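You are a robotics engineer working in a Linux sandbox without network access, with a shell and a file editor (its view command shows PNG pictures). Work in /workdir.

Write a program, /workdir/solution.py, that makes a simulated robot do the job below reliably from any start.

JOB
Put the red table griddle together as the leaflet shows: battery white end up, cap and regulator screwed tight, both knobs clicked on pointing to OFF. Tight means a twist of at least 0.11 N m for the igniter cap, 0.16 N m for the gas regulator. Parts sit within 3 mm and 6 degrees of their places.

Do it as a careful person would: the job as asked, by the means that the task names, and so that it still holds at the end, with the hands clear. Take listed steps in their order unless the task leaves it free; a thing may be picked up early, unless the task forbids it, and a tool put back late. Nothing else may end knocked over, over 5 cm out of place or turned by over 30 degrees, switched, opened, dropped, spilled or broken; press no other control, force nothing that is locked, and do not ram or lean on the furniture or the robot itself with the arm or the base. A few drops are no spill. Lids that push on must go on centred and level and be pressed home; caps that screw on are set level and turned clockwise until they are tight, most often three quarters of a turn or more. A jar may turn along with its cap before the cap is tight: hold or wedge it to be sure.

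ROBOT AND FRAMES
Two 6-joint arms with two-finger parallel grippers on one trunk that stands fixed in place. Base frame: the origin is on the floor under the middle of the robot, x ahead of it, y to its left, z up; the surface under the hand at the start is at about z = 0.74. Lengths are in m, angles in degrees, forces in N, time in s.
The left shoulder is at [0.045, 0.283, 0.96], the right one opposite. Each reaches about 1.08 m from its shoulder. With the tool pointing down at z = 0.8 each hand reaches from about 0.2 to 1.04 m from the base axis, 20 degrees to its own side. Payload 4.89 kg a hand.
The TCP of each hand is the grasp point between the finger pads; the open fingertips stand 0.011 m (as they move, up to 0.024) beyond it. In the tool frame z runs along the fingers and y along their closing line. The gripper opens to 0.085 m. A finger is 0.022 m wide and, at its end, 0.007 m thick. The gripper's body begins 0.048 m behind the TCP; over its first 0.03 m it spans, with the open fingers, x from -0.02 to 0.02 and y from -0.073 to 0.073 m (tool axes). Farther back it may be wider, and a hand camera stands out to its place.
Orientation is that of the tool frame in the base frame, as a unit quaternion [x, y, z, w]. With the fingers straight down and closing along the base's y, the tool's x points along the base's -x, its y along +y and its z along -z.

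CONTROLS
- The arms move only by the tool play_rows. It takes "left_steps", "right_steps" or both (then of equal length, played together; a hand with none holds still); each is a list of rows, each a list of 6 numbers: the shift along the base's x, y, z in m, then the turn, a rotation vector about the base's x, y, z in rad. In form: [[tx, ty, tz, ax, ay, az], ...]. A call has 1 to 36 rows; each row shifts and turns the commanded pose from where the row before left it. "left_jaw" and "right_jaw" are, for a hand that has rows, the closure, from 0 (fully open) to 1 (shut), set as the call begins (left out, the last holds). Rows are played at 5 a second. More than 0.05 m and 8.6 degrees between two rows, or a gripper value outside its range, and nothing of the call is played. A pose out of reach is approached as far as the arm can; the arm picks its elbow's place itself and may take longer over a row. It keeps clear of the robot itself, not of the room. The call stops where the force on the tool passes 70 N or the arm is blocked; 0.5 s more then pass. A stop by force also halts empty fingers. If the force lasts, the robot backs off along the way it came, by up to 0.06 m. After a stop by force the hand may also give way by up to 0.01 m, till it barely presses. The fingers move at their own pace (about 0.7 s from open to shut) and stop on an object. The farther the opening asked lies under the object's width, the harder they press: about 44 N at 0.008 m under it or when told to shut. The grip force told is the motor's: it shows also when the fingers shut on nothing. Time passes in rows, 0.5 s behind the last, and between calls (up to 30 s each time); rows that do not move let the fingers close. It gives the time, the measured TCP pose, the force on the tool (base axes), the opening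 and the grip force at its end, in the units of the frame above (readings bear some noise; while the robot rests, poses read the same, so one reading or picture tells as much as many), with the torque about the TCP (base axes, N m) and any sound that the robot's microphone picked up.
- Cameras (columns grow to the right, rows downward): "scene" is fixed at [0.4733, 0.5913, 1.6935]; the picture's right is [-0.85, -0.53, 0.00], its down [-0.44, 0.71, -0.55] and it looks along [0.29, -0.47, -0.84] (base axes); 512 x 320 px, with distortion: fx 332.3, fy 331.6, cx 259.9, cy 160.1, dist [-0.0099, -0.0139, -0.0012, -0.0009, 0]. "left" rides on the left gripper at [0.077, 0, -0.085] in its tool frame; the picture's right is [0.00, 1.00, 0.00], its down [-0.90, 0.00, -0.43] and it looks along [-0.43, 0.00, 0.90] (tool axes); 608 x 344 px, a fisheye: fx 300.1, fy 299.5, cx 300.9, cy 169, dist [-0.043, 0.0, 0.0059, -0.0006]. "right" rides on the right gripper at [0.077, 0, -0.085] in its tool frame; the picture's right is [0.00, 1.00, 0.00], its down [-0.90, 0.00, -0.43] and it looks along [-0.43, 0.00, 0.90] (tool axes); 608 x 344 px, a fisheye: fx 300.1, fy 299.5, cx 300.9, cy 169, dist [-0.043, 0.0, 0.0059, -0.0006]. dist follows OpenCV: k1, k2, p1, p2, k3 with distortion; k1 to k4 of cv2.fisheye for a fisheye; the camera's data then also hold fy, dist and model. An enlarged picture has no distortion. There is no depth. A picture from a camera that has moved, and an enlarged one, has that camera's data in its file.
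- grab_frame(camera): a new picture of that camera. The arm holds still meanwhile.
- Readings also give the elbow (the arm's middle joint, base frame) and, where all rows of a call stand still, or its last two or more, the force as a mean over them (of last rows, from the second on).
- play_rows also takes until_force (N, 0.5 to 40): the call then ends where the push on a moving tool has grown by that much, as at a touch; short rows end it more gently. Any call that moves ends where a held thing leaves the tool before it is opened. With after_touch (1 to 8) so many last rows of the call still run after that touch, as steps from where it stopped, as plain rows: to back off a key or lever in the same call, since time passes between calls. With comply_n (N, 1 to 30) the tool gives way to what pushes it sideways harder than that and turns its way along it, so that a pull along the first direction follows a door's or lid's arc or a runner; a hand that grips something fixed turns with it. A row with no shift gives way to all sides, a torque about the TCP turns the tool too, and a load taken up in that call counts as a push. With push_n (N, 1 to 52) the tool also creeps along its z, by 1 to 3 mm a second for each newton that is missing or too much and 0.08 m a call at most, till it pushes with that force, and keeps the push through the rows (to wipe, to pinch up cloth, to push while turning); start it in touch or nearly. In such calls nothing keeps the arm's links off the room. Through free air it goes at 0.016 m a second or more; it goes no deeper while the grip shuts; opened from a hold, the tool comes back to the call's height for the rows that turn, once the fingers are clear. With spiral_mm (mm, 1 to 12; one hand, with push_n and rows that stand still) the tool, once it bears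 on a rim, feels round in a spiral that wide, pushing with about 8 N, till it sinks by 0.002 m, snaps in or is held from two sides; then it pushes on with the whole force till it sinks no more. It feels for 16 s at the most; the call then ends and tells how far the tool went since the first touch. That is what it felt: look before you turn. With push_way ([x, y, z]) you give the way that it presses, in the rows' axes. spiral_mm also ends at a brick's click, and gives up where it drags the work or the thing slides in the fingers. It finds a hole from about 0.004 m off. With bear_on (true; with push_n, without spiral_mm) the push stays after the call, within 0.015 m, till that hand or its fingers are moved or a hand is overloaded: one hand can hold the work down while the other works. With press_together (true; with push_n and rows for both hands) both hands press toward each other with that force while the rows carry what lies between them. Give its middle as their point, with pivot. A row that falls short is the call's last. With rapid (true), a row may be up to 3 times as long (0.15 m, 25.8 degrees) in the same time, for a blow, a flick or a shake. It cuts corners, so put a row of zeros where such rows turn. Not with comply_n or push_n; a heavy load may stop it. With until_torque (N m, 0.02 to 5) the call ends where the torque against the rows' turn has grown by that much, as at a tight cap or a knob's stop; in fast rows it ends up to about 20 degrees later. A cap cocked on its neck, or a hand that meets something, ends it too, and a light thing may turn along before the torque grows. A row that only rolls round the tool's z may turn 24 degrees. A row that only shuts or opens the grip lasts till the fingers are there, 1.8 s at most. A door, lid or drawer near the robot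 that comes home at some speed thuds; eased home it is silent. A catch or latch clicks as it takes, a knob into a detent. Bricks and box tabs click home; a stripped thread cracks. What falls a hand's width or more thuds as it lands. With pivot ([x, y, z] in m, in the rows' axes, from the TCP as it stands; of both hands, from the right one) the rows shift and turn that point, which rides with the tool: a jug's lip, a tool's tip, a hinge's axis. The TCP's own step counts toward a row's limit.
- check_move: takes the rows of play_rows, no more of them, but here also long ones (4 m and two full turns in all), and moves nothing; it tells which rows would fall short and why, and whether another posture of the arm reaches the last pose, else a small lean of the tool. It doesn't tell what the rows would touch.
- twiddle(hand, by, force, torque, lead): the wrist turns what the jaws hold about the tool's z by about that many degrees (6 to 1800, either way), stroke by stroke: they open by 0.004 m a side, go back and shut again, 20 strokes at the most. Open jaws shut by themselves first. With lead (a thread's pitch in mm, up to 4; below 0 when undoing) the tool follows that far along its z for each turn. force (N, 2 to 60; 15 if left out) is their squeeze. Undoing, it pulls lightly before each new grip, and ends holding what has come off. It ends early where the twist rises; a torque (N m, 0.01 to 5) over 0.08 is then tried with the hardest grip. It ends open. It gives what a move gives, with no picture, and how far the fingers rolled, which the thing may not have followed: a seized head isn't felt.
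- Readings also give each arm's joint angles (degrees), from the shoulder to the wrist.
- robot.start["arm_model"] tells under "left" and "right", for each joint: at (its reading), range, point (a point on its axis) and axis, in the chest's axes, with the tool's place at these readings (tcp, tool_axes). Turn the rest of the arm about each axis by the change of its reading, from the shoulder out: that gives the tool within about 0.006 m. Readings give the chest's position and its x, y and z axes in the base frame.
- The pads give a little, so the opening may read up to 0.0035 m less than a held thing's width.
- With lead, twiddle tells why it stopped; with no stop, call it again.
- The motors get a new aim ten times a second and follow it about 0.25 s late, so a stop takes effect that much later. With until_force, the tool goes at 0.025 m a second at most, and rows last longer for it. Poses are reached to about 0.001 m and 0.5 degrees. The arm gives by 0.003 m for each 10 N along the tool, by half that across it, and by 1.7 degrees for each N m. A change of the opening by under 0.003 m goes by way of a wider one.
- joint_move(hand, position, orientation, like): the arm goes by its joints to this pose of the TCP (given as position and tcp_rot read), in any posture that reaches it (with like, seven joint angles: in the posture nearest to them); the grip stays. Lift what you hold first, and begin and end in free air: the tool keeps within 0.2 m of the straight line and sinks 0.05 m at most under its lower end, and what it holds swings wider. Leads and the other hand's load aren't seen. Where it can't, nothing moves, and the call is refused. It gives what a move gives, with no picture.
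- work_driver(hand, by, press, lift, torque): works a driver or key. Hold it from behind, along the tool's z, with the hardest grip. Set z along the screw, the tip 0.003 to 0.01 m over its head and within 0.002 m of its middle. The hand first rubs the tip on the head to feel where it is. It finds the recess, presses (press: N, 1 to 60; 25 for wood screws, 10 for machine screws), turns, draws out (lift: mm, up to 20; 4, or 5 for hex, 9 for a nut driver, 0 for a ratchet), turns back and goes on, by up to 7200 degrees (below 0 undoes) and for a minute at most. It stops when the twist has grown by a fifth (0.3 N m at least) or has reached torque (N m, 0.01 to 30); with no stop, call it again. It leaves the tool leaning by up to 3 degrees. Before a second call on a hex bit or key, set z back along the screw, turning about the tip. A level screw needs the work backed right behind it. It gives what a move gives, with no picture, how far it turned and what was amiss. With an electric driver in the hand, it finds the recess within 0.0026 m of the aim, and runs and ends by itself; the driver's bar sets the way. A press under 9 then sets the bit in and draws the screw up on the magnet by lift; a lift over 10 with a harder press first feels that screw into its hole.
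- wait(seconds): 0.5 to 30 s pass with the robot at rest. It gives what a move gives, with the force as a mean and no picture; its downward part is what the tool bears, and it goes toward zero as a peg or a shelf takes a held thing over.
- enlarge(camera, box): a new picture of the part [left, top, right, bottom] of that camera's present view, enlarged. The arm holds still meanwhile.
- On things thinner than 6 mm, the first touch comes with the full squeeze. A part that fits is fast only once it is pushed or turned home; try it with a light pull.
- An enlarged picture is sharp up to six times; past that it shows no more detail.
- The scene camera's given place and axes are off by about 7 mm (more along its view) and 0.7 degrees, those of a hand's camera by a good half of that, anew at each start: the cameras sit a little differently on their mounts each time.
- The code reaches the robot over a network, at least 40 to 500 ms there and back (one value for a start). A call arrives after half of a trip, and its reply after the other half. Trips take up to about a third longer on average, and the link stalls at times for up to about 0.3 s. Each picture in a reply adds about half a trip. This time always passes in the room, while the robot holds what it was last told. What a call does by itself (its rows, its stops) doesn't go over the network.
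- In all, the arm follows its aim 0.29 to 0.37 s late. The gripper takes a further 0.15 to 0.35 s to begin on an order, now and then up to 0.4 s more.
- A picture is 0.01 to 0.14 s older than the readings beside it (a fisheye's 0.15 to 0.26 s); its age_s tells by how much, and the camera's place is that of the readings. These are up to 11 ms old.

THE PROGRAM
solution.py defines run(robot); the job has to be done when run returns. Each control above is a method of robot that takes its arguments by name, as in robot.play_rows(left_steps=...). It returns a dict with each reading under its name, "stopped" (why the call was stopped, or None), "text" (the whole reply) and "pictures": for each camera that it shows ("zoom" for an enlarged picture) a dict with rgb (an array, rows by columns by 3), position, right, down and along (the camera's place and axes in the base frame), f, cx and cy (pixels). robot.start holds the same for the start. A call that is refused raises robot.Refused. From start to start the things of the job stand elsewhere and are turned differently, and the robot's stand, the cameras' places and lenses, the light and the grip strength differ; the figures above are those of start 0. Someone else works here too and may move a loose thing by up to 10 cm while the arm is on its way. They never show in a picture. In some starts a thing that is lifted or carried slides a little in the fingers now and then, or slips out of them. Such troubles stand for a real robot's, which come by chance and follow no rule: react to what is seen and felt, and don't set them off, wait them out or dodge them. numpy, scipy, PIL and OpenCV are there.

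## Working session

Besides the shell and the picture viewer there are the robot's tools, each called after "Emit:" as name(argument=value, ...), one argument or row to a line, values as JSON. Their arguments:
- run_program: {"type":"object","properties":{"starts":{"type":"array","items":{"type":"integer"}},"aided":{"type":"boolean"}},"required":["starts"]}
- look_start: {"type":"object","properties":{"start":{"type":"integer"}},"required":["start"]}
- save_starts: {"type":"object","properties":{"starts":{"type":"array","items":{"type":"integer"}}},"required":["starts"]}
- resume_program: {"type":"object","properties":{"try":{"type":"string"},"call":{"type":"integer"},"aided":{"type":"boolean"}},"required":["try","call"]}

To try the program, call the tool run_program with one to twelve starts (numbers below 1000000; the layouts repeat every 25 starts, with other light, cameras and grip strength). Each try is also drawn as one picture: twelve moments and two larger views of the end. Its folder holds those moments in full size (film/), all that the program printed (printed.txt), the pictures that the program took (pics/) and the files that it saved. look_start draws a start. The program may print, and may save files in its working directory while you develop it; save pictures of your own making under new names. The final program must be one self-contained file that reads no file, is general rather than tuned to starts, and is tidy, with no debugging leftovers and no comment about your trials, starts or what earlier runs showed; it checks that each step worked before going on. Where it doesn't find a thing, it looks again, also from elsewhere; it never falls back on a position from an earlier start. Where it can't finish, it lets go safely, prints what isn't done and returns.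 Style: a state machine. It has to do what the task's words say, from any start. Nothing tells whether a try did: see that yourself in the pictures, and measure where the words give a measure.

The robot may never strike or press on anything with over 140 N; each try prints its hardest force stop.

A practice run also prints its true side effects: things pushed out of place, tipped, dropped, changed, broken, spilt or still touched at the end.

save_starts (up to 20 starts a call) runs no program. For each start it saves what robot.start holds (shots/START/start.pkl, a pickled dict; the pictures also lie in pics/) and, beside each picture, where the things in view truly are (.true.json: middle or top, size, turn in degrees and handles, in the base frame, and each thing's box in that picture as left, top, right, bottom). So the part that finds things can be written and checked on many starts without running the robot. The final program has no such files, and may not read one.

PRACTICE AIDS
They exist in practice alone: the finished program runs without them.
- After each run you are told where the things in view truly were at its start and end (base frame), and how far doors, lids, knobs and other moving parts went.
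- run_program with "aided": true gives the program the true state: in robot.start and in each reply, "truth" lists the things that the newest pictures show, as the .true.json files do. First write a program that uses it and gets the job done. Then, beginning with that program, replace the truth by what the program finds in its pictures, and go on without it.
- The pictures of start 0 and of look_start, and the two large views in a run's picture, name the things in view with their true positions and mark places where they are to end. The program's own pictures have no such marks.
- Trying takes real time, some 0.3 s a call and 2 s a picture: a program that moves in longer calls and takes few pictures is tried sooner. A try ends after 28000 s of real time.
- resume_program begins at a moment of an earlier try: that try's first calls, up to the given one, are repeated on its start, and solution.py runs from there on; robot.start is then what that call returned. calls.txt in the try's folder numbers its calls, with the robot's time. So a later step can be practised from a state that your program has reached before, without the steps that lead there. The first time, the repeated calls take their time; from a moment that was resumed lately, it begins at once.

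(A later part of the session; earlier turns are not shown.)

Emit:
run_program(
  starts=[500,501,502,503,504,505,506,507,508,509,510,511],
  aided=false,
)

```text
start 500: the program ran to its end; ended at 755 s after 294 calls; force stops 0; side effects: none; picture: runs/038_start500/film.png
truly, at the start (base frame, m): table griddle body middle [0.84, 0.076, 0.781], turned -87.0 degrees; burner tube middle [0.78, -0.115, 0.749], turned -90.0 degrees; burner tube middle [0.774, -0.185, 0.749], turned -92.0 degrees; igniter battery middle [0.899, -0.192, 0.771], turned -94.0 degrees; short wind guard middle [0.886, 0.366, 0.772], turned -93.0 degrees; short wind guard middle [0.926, 0.364, 0.772], turned -93.0 degrees; long wind guard middle [0.966, 0.361, 0.772], turned -93.0 degrees; drip cup middle [1.0, -0.214, 0.76], turned -90.0 degrees; small cooking plate middle [0.736, 0.441, 0.759], turned -93.0 degrees; control knob middle [0.787, -0.248, 0.75], turned -86.0 degrees; control knob middle [0.731, -0.345, 0.75], turned -88.0 degrees; igniter cap middle [0.94, -0.247, 0.75], turned -98.0 degrees; gas regulator middle [0.937, -0.323, 0.765], turned -85.0 degrees; guard block middle [0.926, 0.364, 0.75], turned -93.0 degrees
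truly, at the end (base frame, m): table griddle body middle [0.794, 0.074, 0.781], turned -87.0 degrees; burner tube middle [0.804, 0.135, 0.783], turned -87.0 degrees; burner tube middle [0.81, 0.015, 0.783], turned -87.0 degrees; igniter battery middle [0.667, 0.177, 0.781], turned -83.0 degrees; short wind guard middle [0.798, 0.221, 0.8], turned 3.0 degrees; short wind guard middle [0.814, -0.07, 0.8], turned 4.0 degrees; long wind guard middle [0.899, 0.115, 0.8], turned -87.0 degrees; drip cup middle [0.929, -0.021, 0.786], turned -87.0 degrees; small cooking plate middle [0.818, 0.076, 0.827], turned -87.0 degrees; control knob middle [0.676, 0.025, 0.798], turned -86.0 degrees; control knob middle [0.671, 0.111, 0.798], turned -87.0 degrees; igniter cap middle [0.668, 0.178, 0.798], turned -110.0 degrees; gas regulator middle [0.68, -0.042, 0.815], turned -86.0 degrees; orange napkin middle [0.725, -0.641, 0.746]; folded grey t-shirt middle [0.443, 0.774, 0.771], turned 1.0 degrees; folded grey t-shirt middle [0.439, 0.783, 0.75], turned -1.0 degrees
The griddle is put together.

start 501: the program ran to its end; ended at 766 s after 309 calls; force stops 0; side effects: none; picture: runs/038_start501/film.png
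truly, at the start (base frame, m): table griddle body middle [0.856, 0.089, 0.781], turned -92.0 degrees; burner tube middle [0.738, -0.109, 0.749], turned -94.0 degrees; burner tube middle [0.695, -0.167, 0.749], turned -89.0 degrees; igniter battery middle [0.89, -0.148, 0.771], turned -122.0 degrees; short wind guard middle [0.92, 0.394, 0.772], turned -81.0 degrees; short wind guard middle [0.959, 0.401, 0.772], turned -81.0 degrees; long wind guard middle [0.999, 0.407, 0.772], turned -81.0 degrees; drip cup middle [0.909, -0.303, 0.76], turned -84.0 degrees; small cooking plate middle [0.752, 0.426, 0.759], turned -89.0 degrees; control knob middle [0.747, -0.235, 0.75], turned -56.0 degrees; control knob middle [0.715, -0.314, 0.75], turned -154.0 degrees; igniter cap middle [0.864, -0.237, 0.75], turned -62.0 degrees; gas regulator middle [0.843, -0.34, 0.765], turned -73.0 degrees; battery holder middle [0.89, -0.148, 0.75], turned -122.0 degrees
truly, at the end (base frame, m): table griddle body middle [0.791, 0.09, 0.781], turned -92.0 degrees; burner tube middle [0.804, 0.149, 0.783], turned -92.0 degrees; burner tube middle [0.802, 0.03, 0.783], turned -92.0 degrees; short wind guard middle [0.807, 0.236, 0.8], turned -2.0 degrees; short wind guard middle [0.798, -0.056, 0.8], turned -2.0 degrees; long wind guard middle [0.899, 0.121, 0.8], turned -91.0 degrees; drip cup middle [0.917, -0.015, 0.786], turned -92.0 degrees; small cooking plate middle [0.814, 0.089, 0.827], turned -92.0 degrees; control knob middle [0.671, 0.137, 0.798], turned -92.0 degrees; control knob middle [0.668, 0.051, 0.798], turned -92.0 degrees; igniter cap middle [0.673, 0.204, 0.798], turned -100.0 degrees; gas regulator middle [0.666, -0.016, 0.815], turned -69.0 degrees; orange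 napkin middle [0.725, -0.641, 0.746]; folded grey t-shirt middle [0.443, 0.774, 0.771], turned 1.0 degrees; folded grey t-shirt middle [0.439, 0.783, 0.75], turned -1.0 degrees
The griddle is put together.

start 502: the program ran to its end; ended at 807 s after 320 calls; force stops 0; side effects: none; picture: runs/038_start502/film.png
truly, at the start (base frame, m): table griddle body middle [0.875, 0.084, 0.781], turned -88.0 degrees; burner tube middle [0.774, -0.122, 0.749], turned -94.0 degrees; burner tube middle [0.69, -0.175, 0.749], turned -90.0 degrees; igniter battery middle [0.929, -0.148, 0.771], turned -93.0 degrees; short wind guard middle [0.93, 0.368, 0.772], turned -80.0 degrees; short wind guard middle [0.969, 0.375, 0.772], turned -80.0 degrees; long wind guard middle [1.009, 0.382, 0.772], turned -80.0 degrees; drip cup middle [1.016, -0.238, 0.76], turned -59.0 degrees; small cooking plate middle [0.743, 0.463, 0.759], turned -92.0 degrees; control knob middle [0.751, -0.231, 0.75], turned -48.0 degrees; control knob middle [0.676, -0.289, 0.75], turned -137.0 degrees; igniter cap middle [0.91, -0.229, 0.75], turned -88.0 degrees; gas regulator middle [0.847, -0.36, 0.765], turned -89.0 degrees; orange napkin middle [0.725, -0.641, 0.746]; battery holder middle [0.929, -0.148, 0.75], turned -93.0 degrees
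truly, at the end (base frame, m): table griddle body middle [0.796, 0.083, 0.781], turned -89.0 degrees; burner tube middle [0.807, 0.144, 0.783], turned -89.0 degrees; burner tube middle [0.809, 0.024, 0.783], turned -88.0 degrees; short wind guard middle [0.805, 0.229, 0.8], turned 1.0 degrees; short wind guard middle [0.812, -0.061, 0.8], turned 1.0 degrees; long wind guard middle [0.904, 0.121, 0.8], turned -89.0 degrees; drip cup middle [0.929, -0.016, 0.786], turned -89.0 degrees; small cooking plate middle [0.82, 0.084, 0.827], turned -89.0 degrees; control knob middle [0.674, 0.123, 0.798], turned -88.0 degrees; control knob middle [0.677, 0.037, 0.798], turned -88.0 degrees; igniter cap middle [0.673, 0.19, 0.798], turned -124.0 degrees; gas regulator middle [0.678, -0.03, 0.815], turned -95.0 degrees; orange napkin middle [0.725, -0.641, 0.746]; folded grey t-shirt middle [0.443, 0.774, 0.771], turned 1.0 degrees; folded grey t-shirt middle [0.439, 0.783, 0.75], turned -1.0 degrees
GRASP: the fingers met something on their way to the burner tube
The griddle is put together.

start 503: the program ran to its end; ended at 879 s after 364 calls; force stops 0; side effects: none; picture: runs/038_start503/film.png
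truly, at the start (base frame, m): table griddle body middle [0.859, 0.101, 0.781], turned -87.0 degrees; burner tube middle [0.727, -0.089, 0.749], turned -87.0 degrees; burner tube middle [0.72, -0.152, 0.749], turned -93.0 degrees; igniter battery middle [0.901, -0.153, 0.771], turned -66.0 degrees; short wind guard middle [0.938, 0.428, 0.772], turned -96.0 degrees; short wind guard middle [0.978, 0.424, 0.772], turned -96.0 degrees; long wind guard middle [1.018, 0.42, 0.772], turned -96.0 degrees; drip cup middle [1.023, -0.165, 0.76], turned -100.0 degrees; small cooking plate middle [0.735, 0.428, 0.759], turned -97.0 degrees; control knob middle [0.693, -0.213, 0.75], turned -56.0 degrees; control knob middle [0.774, -0.351, 0.75], turned -113.0 degrees; igniter cap middle [0.758, -0.267, 0.75], turned -115.0 degrees; gas regulator middle [0.867, -0.345, 0.765], turned -95.0 degrees; orange napkin middle [0.725, -0.641, 0.746]; battery holder middle [0.901, -0.153, 0.75], turned -66.0 degrees
truly, at the end (base frame, m): table griddle body middle [0.785, 0.1, 0.781], turned -87.0 degrees; burner tube middle [0.795, 0.162, 0.783], turned -87.0 degrees; burner tube middle [0.801, 0.042, 0.783], turned -87.0 degrees; igniter battery middle [0.659, 0.203, 0.781], turned -59.0 degrees; short wind guard middle [0.79, 0.247, 0.8], turned 3.0 degrees; short wind guard middle [0.806, -0.045, 0.8], turned 3.0 degrees; long wind guard middle [0.891, 0.14, 0.8], turned -87.0 degrees; drip cup middle [0.919, 0.006, 0.786], turned -87.0 degrees; small cooking plate middle [0.808, 0.101, 0.827], turned -87.0 degrees; control knob middle [0.667, 0.051, 0.798], turned -87.0 degrees; control knob middle [0.662, 0.137, 0.798], turned -87.0 degrees; igniter cap middle [0.659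, 0.204, 0.798], turned -142.0 degrees; gas regulator middle [0.671, -0.016, 0.815], turned -90.0 degrees; orange napkin middle [0.725, -0.641, 0.746]; folded grey t-shirt middle [0.443, 0.774, 0.771], turned 1.0 degrees; folded grey t-shirt middle [0.439, 0.783, 0.75], turned -1.0 degrees
The griddle is put together.

start 504: the program ran to its end; ended at 924 s after 338 calls; force stops 0; side effects: none; picture: runs/038_start504/film.png
truly, at the start (base frame, m): table griddle body middle [0.779, 0.079, 0.781], turned -87.0 degrees; burner tube middle [0.804, -0.118, 0.749], turned -94.0 degrees; burner tube middle [0.74, -0.182, 0.749], turned -90.0 degrees; igniter battery middle [0.94, -0.173, 0.771], turned -90.0 degrees; short wind guard middle [0.92, 0.435, 0.772], turned -106.0 degrees; short wind guard middle [0.958, 0.424, 0.772], turned -106.0 degrees; long wind guard middle [0.996, 0.413, 0.772], turned -106.0 degrees; drip cup middle [0.976, -0.279, 0.76], turned -109.0 degrees; small cooking plate middle [0.748, 0.407, 0.759], turned -89.0 degrees; control knob middle [0.674, -0.261, 0.75], turned -69.0 degrees; control knob middle [0.735, -0.33, 0.75], turned -85.0 degrees; igniter cap middle [0.872, -0.171, 0.75], turned -69.0 degrees; gas regulator middle [0.897, -0.312, 0.765], turned -97.0 degrees; orange napkin middle [0.725, -0.641, 0.746]; battery holder middle [0.94, -0.173, 0.75], turned -90.0 degrees
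truly, at the end (base frame, m): table griddle body middle [0.779, 0.079, 0.781], turned -87.0 degrees; burner tube middle [0.787, 0.139, 0.783], turned -86.0 degrees; burner tube middle [0.794, 0.019, 0.783], turned -87.0 degrees; short wind guard middle [0.782, 0.223, 0.8], turned -177.0 degrees; short wind guard middle [0.799, -0.067, 0.8], turned -177.0 degrees; long wind guard middle [0.883, 0.12, 0.8], turned 93.0 degrees; drip cup middle [0.914, -0.016, 0.786], turned -87.0 degrees; small cooking plate middle [0.802, 0.079, 0.827], turned -87.0 degrees; control knob middle [0.66, 0.029, 0.798], turned -87.0 degrees; control knob middle [0.655, 0.115, 0.798], turned -87.0 degrees; igniter cap middle [0.652, 0.182, 0.798], turned -93.0 degrees; gas regulator middle [0.664, -0.038, 0.815], turned -93.0 degrees; orange napkin middle [0.725, -0.641, 0.746]; folded grey t-shirt middle [0.443, 0.774, 0.771], turned 1.0 degrees; folded grey t-shirt middle [0.439, 0.783, 0.75], turned -1.0 degrees
The griddle is put together.

start 505: the program ran to its end; ended at 771 s after 305 calls; force stops 0; side effects: none; picture: runs/038_start505/film.png
truly, at the start (base frame, m): table griddle body middle [0.799, 0.092, 0.781], turned -91.0 degrees; burner tube middle [0.763, -0.119, 0.749], turned -89.0 degrees; burner tube middle [0.758, -0.172, 0.749], turned -89.0 degrees; igniter battery middle [0.907, -0.187, 0.771], turned -94.0 degrees; short wind guard middle [0.922, 0.411, 0.772], turned -103.0 degrees; short wind guard middle [0.961, 0.403, 0.772], turned -103.0 degrees; long wind guard middle [1.001, 0.394, 0.772], turned -103.0 degrees; drip cup middle [0.999, -0.168, 0.76], turned -73.0 degrees; small cooking plate middle [0.74, 0.437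, 0.759], turned -92.0 degrees; control knob middle [0.755, -0.24, 0.75], turned -38.0 degrees; control knob middle [0.643, -0.231, 0.75], turned -110.0 degrees; igniter cap middle [0.848, -0.24, 0.75], turned -113.0 degrees; gas regulator middle [0.862, -0.324, 0.765], turned -107.0 degrees
truly, at the end (base frame, m): table griddle body middle [0.799, 0.093, 0.781], turned -91.0 degrees; burner tube middle [0.81, 0.031, 0.783], turned -91.0 degrees; burner tube middle [0.812, 0.152, 0.783], turned -91.0 degrees; igniter battery middle [0.68, 0.205, 0.781], turned -92.0 degrees; short wind guard middle [0.812, 0.239, 0.8], turned -1.0 degrees; short wind guard middle [0.808, -0.054, 0.8], turned -1.0 degrees; long wind guard middle [0.906, 0.125, 0.8], turned 89.0 degrees; drip cup middle [0.926, -0.01, 0.786], turned -91.0 degrees; small cooking plate middle [0.821, 0.093, 0.827], turned -91.0 degrees; control knob middle [0.677, 0.052, 0.798], turned -91.0 degrees; control knob middle [0.678, 0.138, 0.798], turned -91.0 degrees; igniter cap middle [0.68, 0.205, 0.798], turned -138.0 degrees; gas regulator middle [0.676, -0.015, 0.815], turned -107.0 degrees; orange napkin middle [0.725, -0.641, 0.746]; folded grey t-shirt middle [0.443, 0.774, 0.771], turned 1.0 degrees; folded grey t-shirt middle [0.439, 0.783, 0.75], turned -1.0 degrees
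The griddle is put together.

start 506: the program ran to its end; ended at 1106 s after 374 calls; force stops 0; side effects: none; picture: runs/038_start506/film.png
truly, at the start (base frame, m): table griddle body middle [0.882, 0.077, 0.781], turned -89.0 degrees; burner tube middle [0.784, -0.111, 0.749], turned -94.0 degrees; burner tube middle [0.703, -0.165, 0.749], turned -91.0 degrees; igniter battery middle [0.919, -0.153, 0.771], turned -71.0 degrees; short wind guard middle [0.946, 0.4, 0.772], turned -86.0 degrees; short wind guard middle [0.986, 0.403, 0.772], turned -86.0 degrees; long wind guard middle [1.026, 0.406, 0.772], turned -86.0 degrees; drip cup middle [0.921, -0.227, 0.76], turned -92.0 degrees; small cooking plate middle [0.749, 0.431, 0.759], turned -88.0 degrees; control knob middle [0.65, -0.25, 0.75], turned -91.0 degrees; control knob middle [0.709, -0.356, 0.75], turned -122.0 degrees; igniter cap middle [0.823, -0.182, 0.75], turned -111.0 degrees; gas regulator middle [0.843, -0.34, 0.765], turned -117.0 degrees; battery holder middle [0.919, -0.153, 0.75], turned -71.0 degrees; orange napkin middle [0.725, -0.641, 0.746]
truly, at the end (base frame, m): table griddle body middle [0.791, 0.076, 0.781], turned -89.0 degrees; burner tube middle [0.804, 0.016, 0.783], turned -89.0 degrees; burner tube middle [0.802, 0.137, 0.783], turned -89.0 degrees; short wind guard middle [0.8, 0.222, 0.8], turned 1.0 degrees; short wind guard middle [0.806, -0.07, 0.8], turned 1.0 degrees; long wind guard middle [0.899, 0.113, 0.8], turned -89.0 degrees; drip cup middle [0.923, -0.024, 0.786], turned -89.0 degrees; small cooking plate middle [0.814, 0.077, 0.827], turned -89.0 degrees; control knob middle [0.67, 0.117, 0.798], turned -88.0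 degrees; control knob middle [0.671, 0.031, 0.798], turned -90.0 degrees; igniter cap middle [0.668, 0.184, 0.798], turned -148.0 degrees; gas regulator middle [0.673, -0.036, 0.815], turned -53.0 degrees; orange napkin middle [0.725, -0.641, 0.746]; folded grey t-shirt middle [0.443, 0.774, 0.771], turned 1.0 degrees; folded grey t-shirt middle [0.439, 0.783, 0.75], turned -1.0 degrees
CARRY: the right hand fell short: stopped in row 9 (right hand): the held thing left the tool; the commanded pose is now the measured one
GRASP: the fingers met something on their way to the burner tube
CARRY: the right hand fell short: stopped in row 13 (right hand): the held thing left the tool; the commanded pose is now the measured one
CARRY: the right hand fell short: stopped in row 13 (right hand): the held thing left the tool; the commanded pose is now the measured one
The griddle is put together.

start 507: the program ran to its end; ended at 918 s after 364 calls; force stops 0; side effects: none; picture: runs/038_start507/film.png
truly, at the start (base frame, m): table griddle body middle [0.81, 0.092, 0.781], turned -91.0 degrees; burner tube middle [0.738, -0.124, 0.749], turned -88.0 degrees; burner tube middle [0.747, -0.169, 0.749], turned -90.0 degrees; igniter battery middle [0.893, -0.109, 0.771], turned -101.0 degrees; short wind guard middle [0.896, 0.438, 0.772], turned -87.0 degrees; short wind guard middle [0.936, 0.44, 0.772], turned -87.0 degrees; long wind guard middle [0.976, 0.442, 0.772], turned -87.0 degrees; drip cup middle [0.983, -0.269, 0.76], turned -71.0 degrees; small cooking plate middle [0.727, 0.44, 0.759], turned -91.0 degrees; control knob middle [0.778, -0.251, 0.75], turned -43.0 degrees; control knob middle [0.657, -0.265, 0.75], turned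 -135.0 degrees; igniter cap middle [0.894, -0.194, 0.75], turned -109.0 degrees; gas regulator middle [0.903, -0.351, 0.765], turned -78.0 degrees
truly, at the end (base frame, m): table griddle body middle [0.788, 0.093, 0.781], turned -91.0 degrees; burner tube middle [0.801, 0.153, 0.783], turned -91.0 degrees; burner tube middle [0.801, 0.033, 0.783], turned -91.0 degrees; igniter battery middle [0.669, 0.205, 0.781], turned -104.0 degrees; short wind guard middle [0.803, 0.239, 0.8], turned -1.0 degrees; short wind guard middle [0.799, -0.051, 0.8], turned -1.0 degrees; long wind guard middle [0.897, 0.128, 0.8], turned -91.0 degrees; drip cup middle [0.917, -0.01, 0.786], turned -91.0 degrees; small cooking plate middle [0.812, 0.093, 0.827], turned -91.0 degrees; control knob middle [0.668, 0.138, 0.798], turned -91.0 degrees; control knob middle [0.667, 0.052, 0.798], turned -91.0 degrees; igniter cap middle [0.669, 0.205, 0.798], turned -146.0 degrees; gas regulator middle [0.666, -0.015, 0.815], turned -71.0 degrees; orange napkin middle [0.725, -0.641, 0.746]; folded grey t-shirt middle [0.443, 0.774, 0.771], turned 1.0 degrees; folded grey t-shirt middle [0.439, 0.783, 0.75], turned -1.0 degrees
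RELEASE: the right hand fell short: out of reach
The griddle is put together.

start 508: the program ran to its end; ended at 979 s after 345 calls; force stops 0; side effects: none; picture: runs/038_start508/film.png
truly, at the start (base frame, m): table griddle body middle [0.791, 0.079, 0.781], turned -96.0 degrees; burner tube middle [0.756, -0.119, 0.749], turned -92.0 degrees; burner tube middle [0.775, -0.177, 0.749], turned -84.0 degrees; igniter battery middle [0.92, -0.18, 0.771], turned -89.0 degrees; short wind guard middle [0.927, 0.394, 0.772], turned -82.0 degrees; short wind guard middle [0.966, 0.399, 0.772], turned -82.0 degrees; long wind guard middle [1.006, 0.404, 0.772], turned -82.0 degrees; drip cup middle [0.983, -0.261, 0.76], turned -102.0 degrees; small cooking plate middle [0.722, 0.449, 0.759], turned -96.0 degrees; control knob middle [0.649, -0.255, 0.75], turned -40.0 degrees; control knob middle [0.761, -0.344, 0.75], turned -143.0 degrees; igniter cap middle [0.775, -0.276, 0.75], turned -70.0 degrees; gas regulator middle [0.867, -0.307, 0.765], turned -89.0 degrees; battery holder middle [0.92, -0.18, 0.75], turned -89.0 degrees; orange napkin middle [0.725, -0.641, 0.746]
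truly, at the end (base frame, m): table griddle body middle [0.776, 0.081, 0.781], turned -96.0 degrees; burner tube middle [0.793, 0.139, 0.783], turned -96.0 degrees; burner tube middle [0.781, 0.02, 0.783], turned -96.0 degrees; igniter battery middle [0.667, 0.204, 0.781], turned -94.0 degrees; short wind guard middle [0.803, 0.225, 0.8], turned -6.0 degrees; short wind guard middle [0.772, -0.065, 0.8], turned -6.0 degrees; long wind guard middle [0.887, 0.105, 0.8], turned -96.0 degrees; drip cup middle [0.896, -0.034, 0.786], turned -95.0 degrees; small cooking plate middle [0.799, 0.078, 0.827], turned -96.0 degrees; control knob middle [0.651, 0.051, 0.798], turned -96.0 degrees; control knob middle [0.66, 0.137, 0.798], turned -96.0 degrees; igniter cap middle [0.667, 0.203, 0.798], turned -102.0 degrees; gas regulator middle [0.644, -0.015, 0.815], turned -90.0 degrees; orange napkin middle [0.725, -0.641, 0.746]; folded grey t-shirt middle [0.443, 0.774, 0.771], turned 1.0 degrees; folded grey t-shirt middle [0.439, 0.783, 0.75], turned -1.0 degrees
CARRY: the right hand fell short: stopped in row 9 (right hand): the held thing left the tool; the commanded pose is now the measured one
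CARRY: the left hand fell short: stopped in row 7 (left hand): the held thing left the tool; the commanded pose is now the measured one
The griddle is put together.

start 509: the program ran to its end; ended at 1171 s after 431 calls; force stops 0; side effects: none; picture: runs/038_start509/film.png
truly, at the start (base frame, m): table griddle body middle [0.8, 0.104, 0.781], turned -92.0 degrees; burner tube middle [0.788, -0.109, 0.749], turned -88.0 degrees; burner tube middle [0.799, -0.16, 0.749], turned -87.0 degrees; igniter battery middle [0.935, -0.112, 0.771], turned -100.0 degrees; short wind guard middle [0.882, 0.432, 0.772], turned -81.0 degrees; short wind guard middle [0.922, 0.438, 0.772], turned -81.0 degrees; long wind guard middle [0.961, 0.445, 0.772], turned -81.0 degrees; drip cup middle [0.937, -0.237, 0.76], turned -105.0 degrees; small cooking plate middle [0.727, 0.443, 0.759], turned -93.0 degrees; control knob middle [0.663, -0.201, 0.75], turned -60.0 degrees; control knob middle [0.662, -0.267, 0.75], turned -148.0 degrees; igniter cap middle [0.836, -0.285, 0.75], turned -89.0 degrees; gas regulator middle [0.87, -0.355, 0.765], turned -118.0 degrees; guard block middle [0.922, 0.438, 0.75], turned -81.0 degrees
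truly, at the end (base frame, m): table griddle body middle [0.766, 0.135, 0.781], turned -93.0 degrees; burner tube middle [0.781, 0.194, 0.783], turned -93.0 degrees; burner tube middle [0.777, 0.075, 0.783], turned -92.0 degrees; igniter battery middle [0.651, 0.251, 0.781], turned -103.0 degrees; short wind guard middle [0.785, 0.281, 0.8], turned -3.0 degrees; short wind guard middle [0.771, -0.011, 0.8], turned -3.0 degrees; long wind guard middle [0.876, 0.166, 0.8], turned -93.0 degrees; drip cup middle [0.892, 0.027, 0.786], turned -93.0 degrees; small cooking plate middle [0.791, 0.135, 0.827], turned -93.0 degrees; control knob middle [0.648, 0.184, 0.798], turned -93.0 degrees; control knob middle [0.644, 0.098, 0.798], turned -92.0 degrees; igniter cap middle [0.65, 0.25, 0.798], turned -117.0 degrees; gas regulator middle [0.641, 0.031, 0.815], turned -120.0 degrees; folded grey t-shirt middle [0.443, 0.774, 0.771], turned 1.0 degrees; orange napkin middle [0.725, -0.641, 0.746]; folded grey t-shirt middle [0.439, 0.783, 0.75], turned -1.0 degrees
CARRY: the right hand fell short: stopped in row 9 (right hand): the held thing left the tool; the commanded pose is now the measured one
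RETRY: the burner tube does not go home
CARRY: the right hand fell short: stopped in row 11 (right hand): the held thing left the tool; the commanded pose is now the measured one
The griddle is put together.

start 510: the program ran to its end; ended at 839 s after 315 calls; force stops 0; side effects: none; picture: runs/038_start510/film.png
truly, at the start (base frame, m): table griddle body middle [0.868, 0.082, 0.781], turned -97.0 degrees; burner tube middle [0.775, -0.124, 0.749], turned -85.0 degrees; burner tube middle [0.758, -0.187, 0.749], turned -94.0 degrees; igniter battery middle [0.938, -0.172, 0.771], turned -77.0 degrees; short wind guard middle [0.879, 0.408, 0.772], turned -96.0 degrees; short wind guard middle [0.919, 0.404, 0.772], turned -96.0 degrees; long wind guard middle [0.958, 0.399, 0.772], turned -96.0 degrees; drip cup middle [1.015, -0.188, 0.76], turned -117.0 degrees; small cooking plate middle [0.725, 0.439, 0.759], turned -95.0 degrees; control knob middle [0.771, -0.244, 0.75], turned -63.0 degrees; control knob middle [0.707, -0.338, 0.75], turned -122.0 degrees; igniter cap middle [0.89, -0.252, 0.75], turned -74.0 degrees; gas regulator middle [0.837, -0.359, 0.765], turned -86.0 degrees; guard block middle [0.919, 0.404, 0.75], turned -96.0 degrees; battery holder middle [0.938, -0.172, 0.75], turned -77.0 degrees
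truly, at the end (base frame, m): table griddle body middle [0.78, 0.093, 0.781], turned -97.0 degrees; burner tube middle [0.8, 0.15, 0.783], turned -97.0 degrees; burner tube middle [0.783, 0.032, 0.783], turned -97.0 degrees; igniter battery middle [0.673, 0.217, 0.781], turned -83.0 degrees; short wind guard middle [0.809, 0.235, 0.8], turned -7.0 degrees; short wind guard middle [0.774, -0.052, 0.8], turned -7.0 degrees; long wind guard middle [0.89, 0.115, 0.8], turned -97.0 degrees; drip cup middle [0.896, -0.024, 0.786], turned -97.0 degrees; small cooking plate middle [0.802, 0.09, 0.827], turned -97.0 degrees; control knob middle [0.665, 0.15, 0.798], turned -97.0 degrees; control knob middle [0.655, 0.065, 0.798], turned -97.0 degrees; igniter cap middle [0.673, 0.217, 0.798], turned -103.0 degrees; gas regulator middle [0.646, -0.002, 0.815], turned -88.0 degrees; orange napkin middle [0.725, -0.641, 0.746]; folded grey t-shirt middle [0.443, 0.774, 0.771], turned 1.0 degrees; folded grey t-shirt middle [0.439, 0.783, 0.75], turned -1.0 degrees
CARRY: the right hand fell short: stopped in row 19 (right hand): the held thing left the tool; the commanded pose is now the measured one
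The griddle is put together.

start 511: the program ran to its end; ended at 910 s after 366 calls; force stops 0; side effects: none; picture: runs/038_start511/film.png
truly, at the start (base frame, m): table griddle body middle [0.812, 0.083, 0.781], turned -91.0 degrees; burner tube middle [0.712, -0.123, 0.749], turned -95.0 degrees; burner tube middle [0.755, -0.181, 0.749], turned -88.0 degrees; igniter battery middle [0.916, -0.128, 0.771], turned -85.0 degrees; short wind guard middle [0.926, 0.385, 0.772], turned -95.0 degrees; short wind guard middle [0.965, 0.382, 0.772], turned -95.0 degrees; long wind guard middle [1.005, 0.378, 0.772], turned -95.0 degrees; drip cup middle [0.995, -0.27, 0.76], turned -54.0 degrees; small cooking plate middle [0.728, 0.454, 0.759], turned -85.0 degrees; control knob middle [0.734, -0.248, 0.75], turned -45.0 degrees; control knob middle [0.889, -0.302, 0.75], turned -91.0 degrees; igniter cap middle [0.792, -0.269, 0.75], turned -105.0 degrees; gas regulator middle [0.818, -0.33, 0.765], turned -89.0 degrees
truly, at the end (base frame, m): table griddle body middle [0.792, 0.082, 0.781], turned -91.0 degrees; burner tube middle [0.806, 0.142, 0.783], turned -91.0 degrees; burner tube middle [0.802, 0.023, 0.783], turned -91.0 degrees; igniter battery middle [0.672, 0.195, 0.781], turned -75.0 degrees; short wind guard middle [0.806, 0.228, 0.8], turned -1.0 degrees; short wind guard middle [0.801, -0.064, 0.8], turned -1.0 degrees; long wind guard middle [0.9, 0.115, 0.8], turned -91.0 degrees; drip cup middle [0.918, -0.022, 0.786], turned -91.0 degrees; small cooking plate middle [0.814, 0.083, 0.827], turned -91.0 degrees; control knob middle [0.67, 0.042, 0.798], turned -91.0 degrees; control knob middle [0.672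, 0.128, 0.798], turned -92.0 degrees; igniter cap middle [0.673, 0.195, 0.798], turned -123.0 degrees; gas regulator middle [0.668, -0.025, 0.815], turned -92.0 degrees; orange napkin middle [0.725, -0.64, 0.746]; folded grey t-shirt middle [0.443, 0.775, 0.771], turned 1.0 degrees; folded grey t-shirt middle [0.438, 0.783, 0.75], turned -1.0 degrees
RETRY: the right hand fell short: out of reach
The griddle is put together.
```

```bash
cd /workdir; ls runs/038_start509; ls runs/038_start509/film; ls runs/038_start509/pics | wc -l; cat runs/038_start509/printed.txt; head -30 runs/038_start509/calls.txt | cut -c1-220; ls -t dev | head -8; cat dev/mont.py; ls -t pics | head
```

```text
calls.txt
film
film.png
pics
printed.txt
solution.py
00_0s.png
01_54s.png
02_81s.png
03_138s.png
04_191s.png
05_248s.png
06_307s.png
07_384s.png
08_480s.png
09_772s.png
10_965s.png
11_1171s.png
218
CARRY: the right hand fell short: stopped in row 9 (right hand): the held thing left the tool; the commanded pose is now the measured one
RETRY: the burner tube does not go home
CARRY: the right hand fell short: stopped in row 11 (right hand): the held thing left the tool; the commanded pose is now the measured one
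The griddle is put together.
1 2.0 s play_rows
2 2.2 s enlarge
3 4.4 s play_rows
4 4.6 s enlarge
5 7.2 s play_rows
6 7.4 s enlarge
7 9.5 s play_rows
8 9.7 s enlarge
9 12.7 s play_rows
10 14.6 s play_rows
11 14.8 s enlarge
12 16.8 s play_rows
13 17.0 s enlarge
14 19.8 s play_rows
15 20.0 s enlarge
16 53.8 s play_rows
17 54.0 s enlarge
18 56.1 s play_rows
19 59.8 s play_rows
20 60.0 s enlarge
21 62.1 s play_rows
22 63.8 s play_rows
23 65.7 s play_rows
24 67.2 s play_rows
25 69.0 s play_rows
26 69.2 s enlarge
27 73.9 s play_rows
28 77.6 s play_rows
29 77.8 s enlarge
30 80.5 s play_rows
src
solution_v8_final.py
t34.py
t33.py
t32.py
fin.py
src_v8
t31.py
import sys,cv2,numpy as np
def mont(files,out,cols=3,scale=1.0,label=True):
    ims=[cv2.imread(f) if isinstance(f,str) else f for f in files]
    ims=[cv2.resize(i,None,fx=scale,fy=scale,interpolation=cv2.INTER_CUBIC) for i in ims]
    h=max(i.shape[0] for i in ims); w=max(i.shape[1] for i in ims)
    rows=(len(ims)+cols-1)//cols
    o=np.zeros((rows*h,cols*w,3),np.uint8)
    for k,i in enumerate(ims):
        if label and isinstance(files[k],str): cv2.putText(i,files[k][-30:],(3,12),0,0.4,(0,255,255),1)
        o[k//cols*h:k//cols*h+i.shape[0],k%cols*w:k%cols*w+i.shape[1]]=i
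    cv2.imwrite(out,o)
if __name__=='__main__':
    mont(sys.argv[4:],sys.argv[1],int(sys.argv[2]),float(sys.argv[3]))
incidents.png
battery.png
v.png
t8b.png
t8a.png
db.png
v2.png
da.png
va.png
vb.png
```

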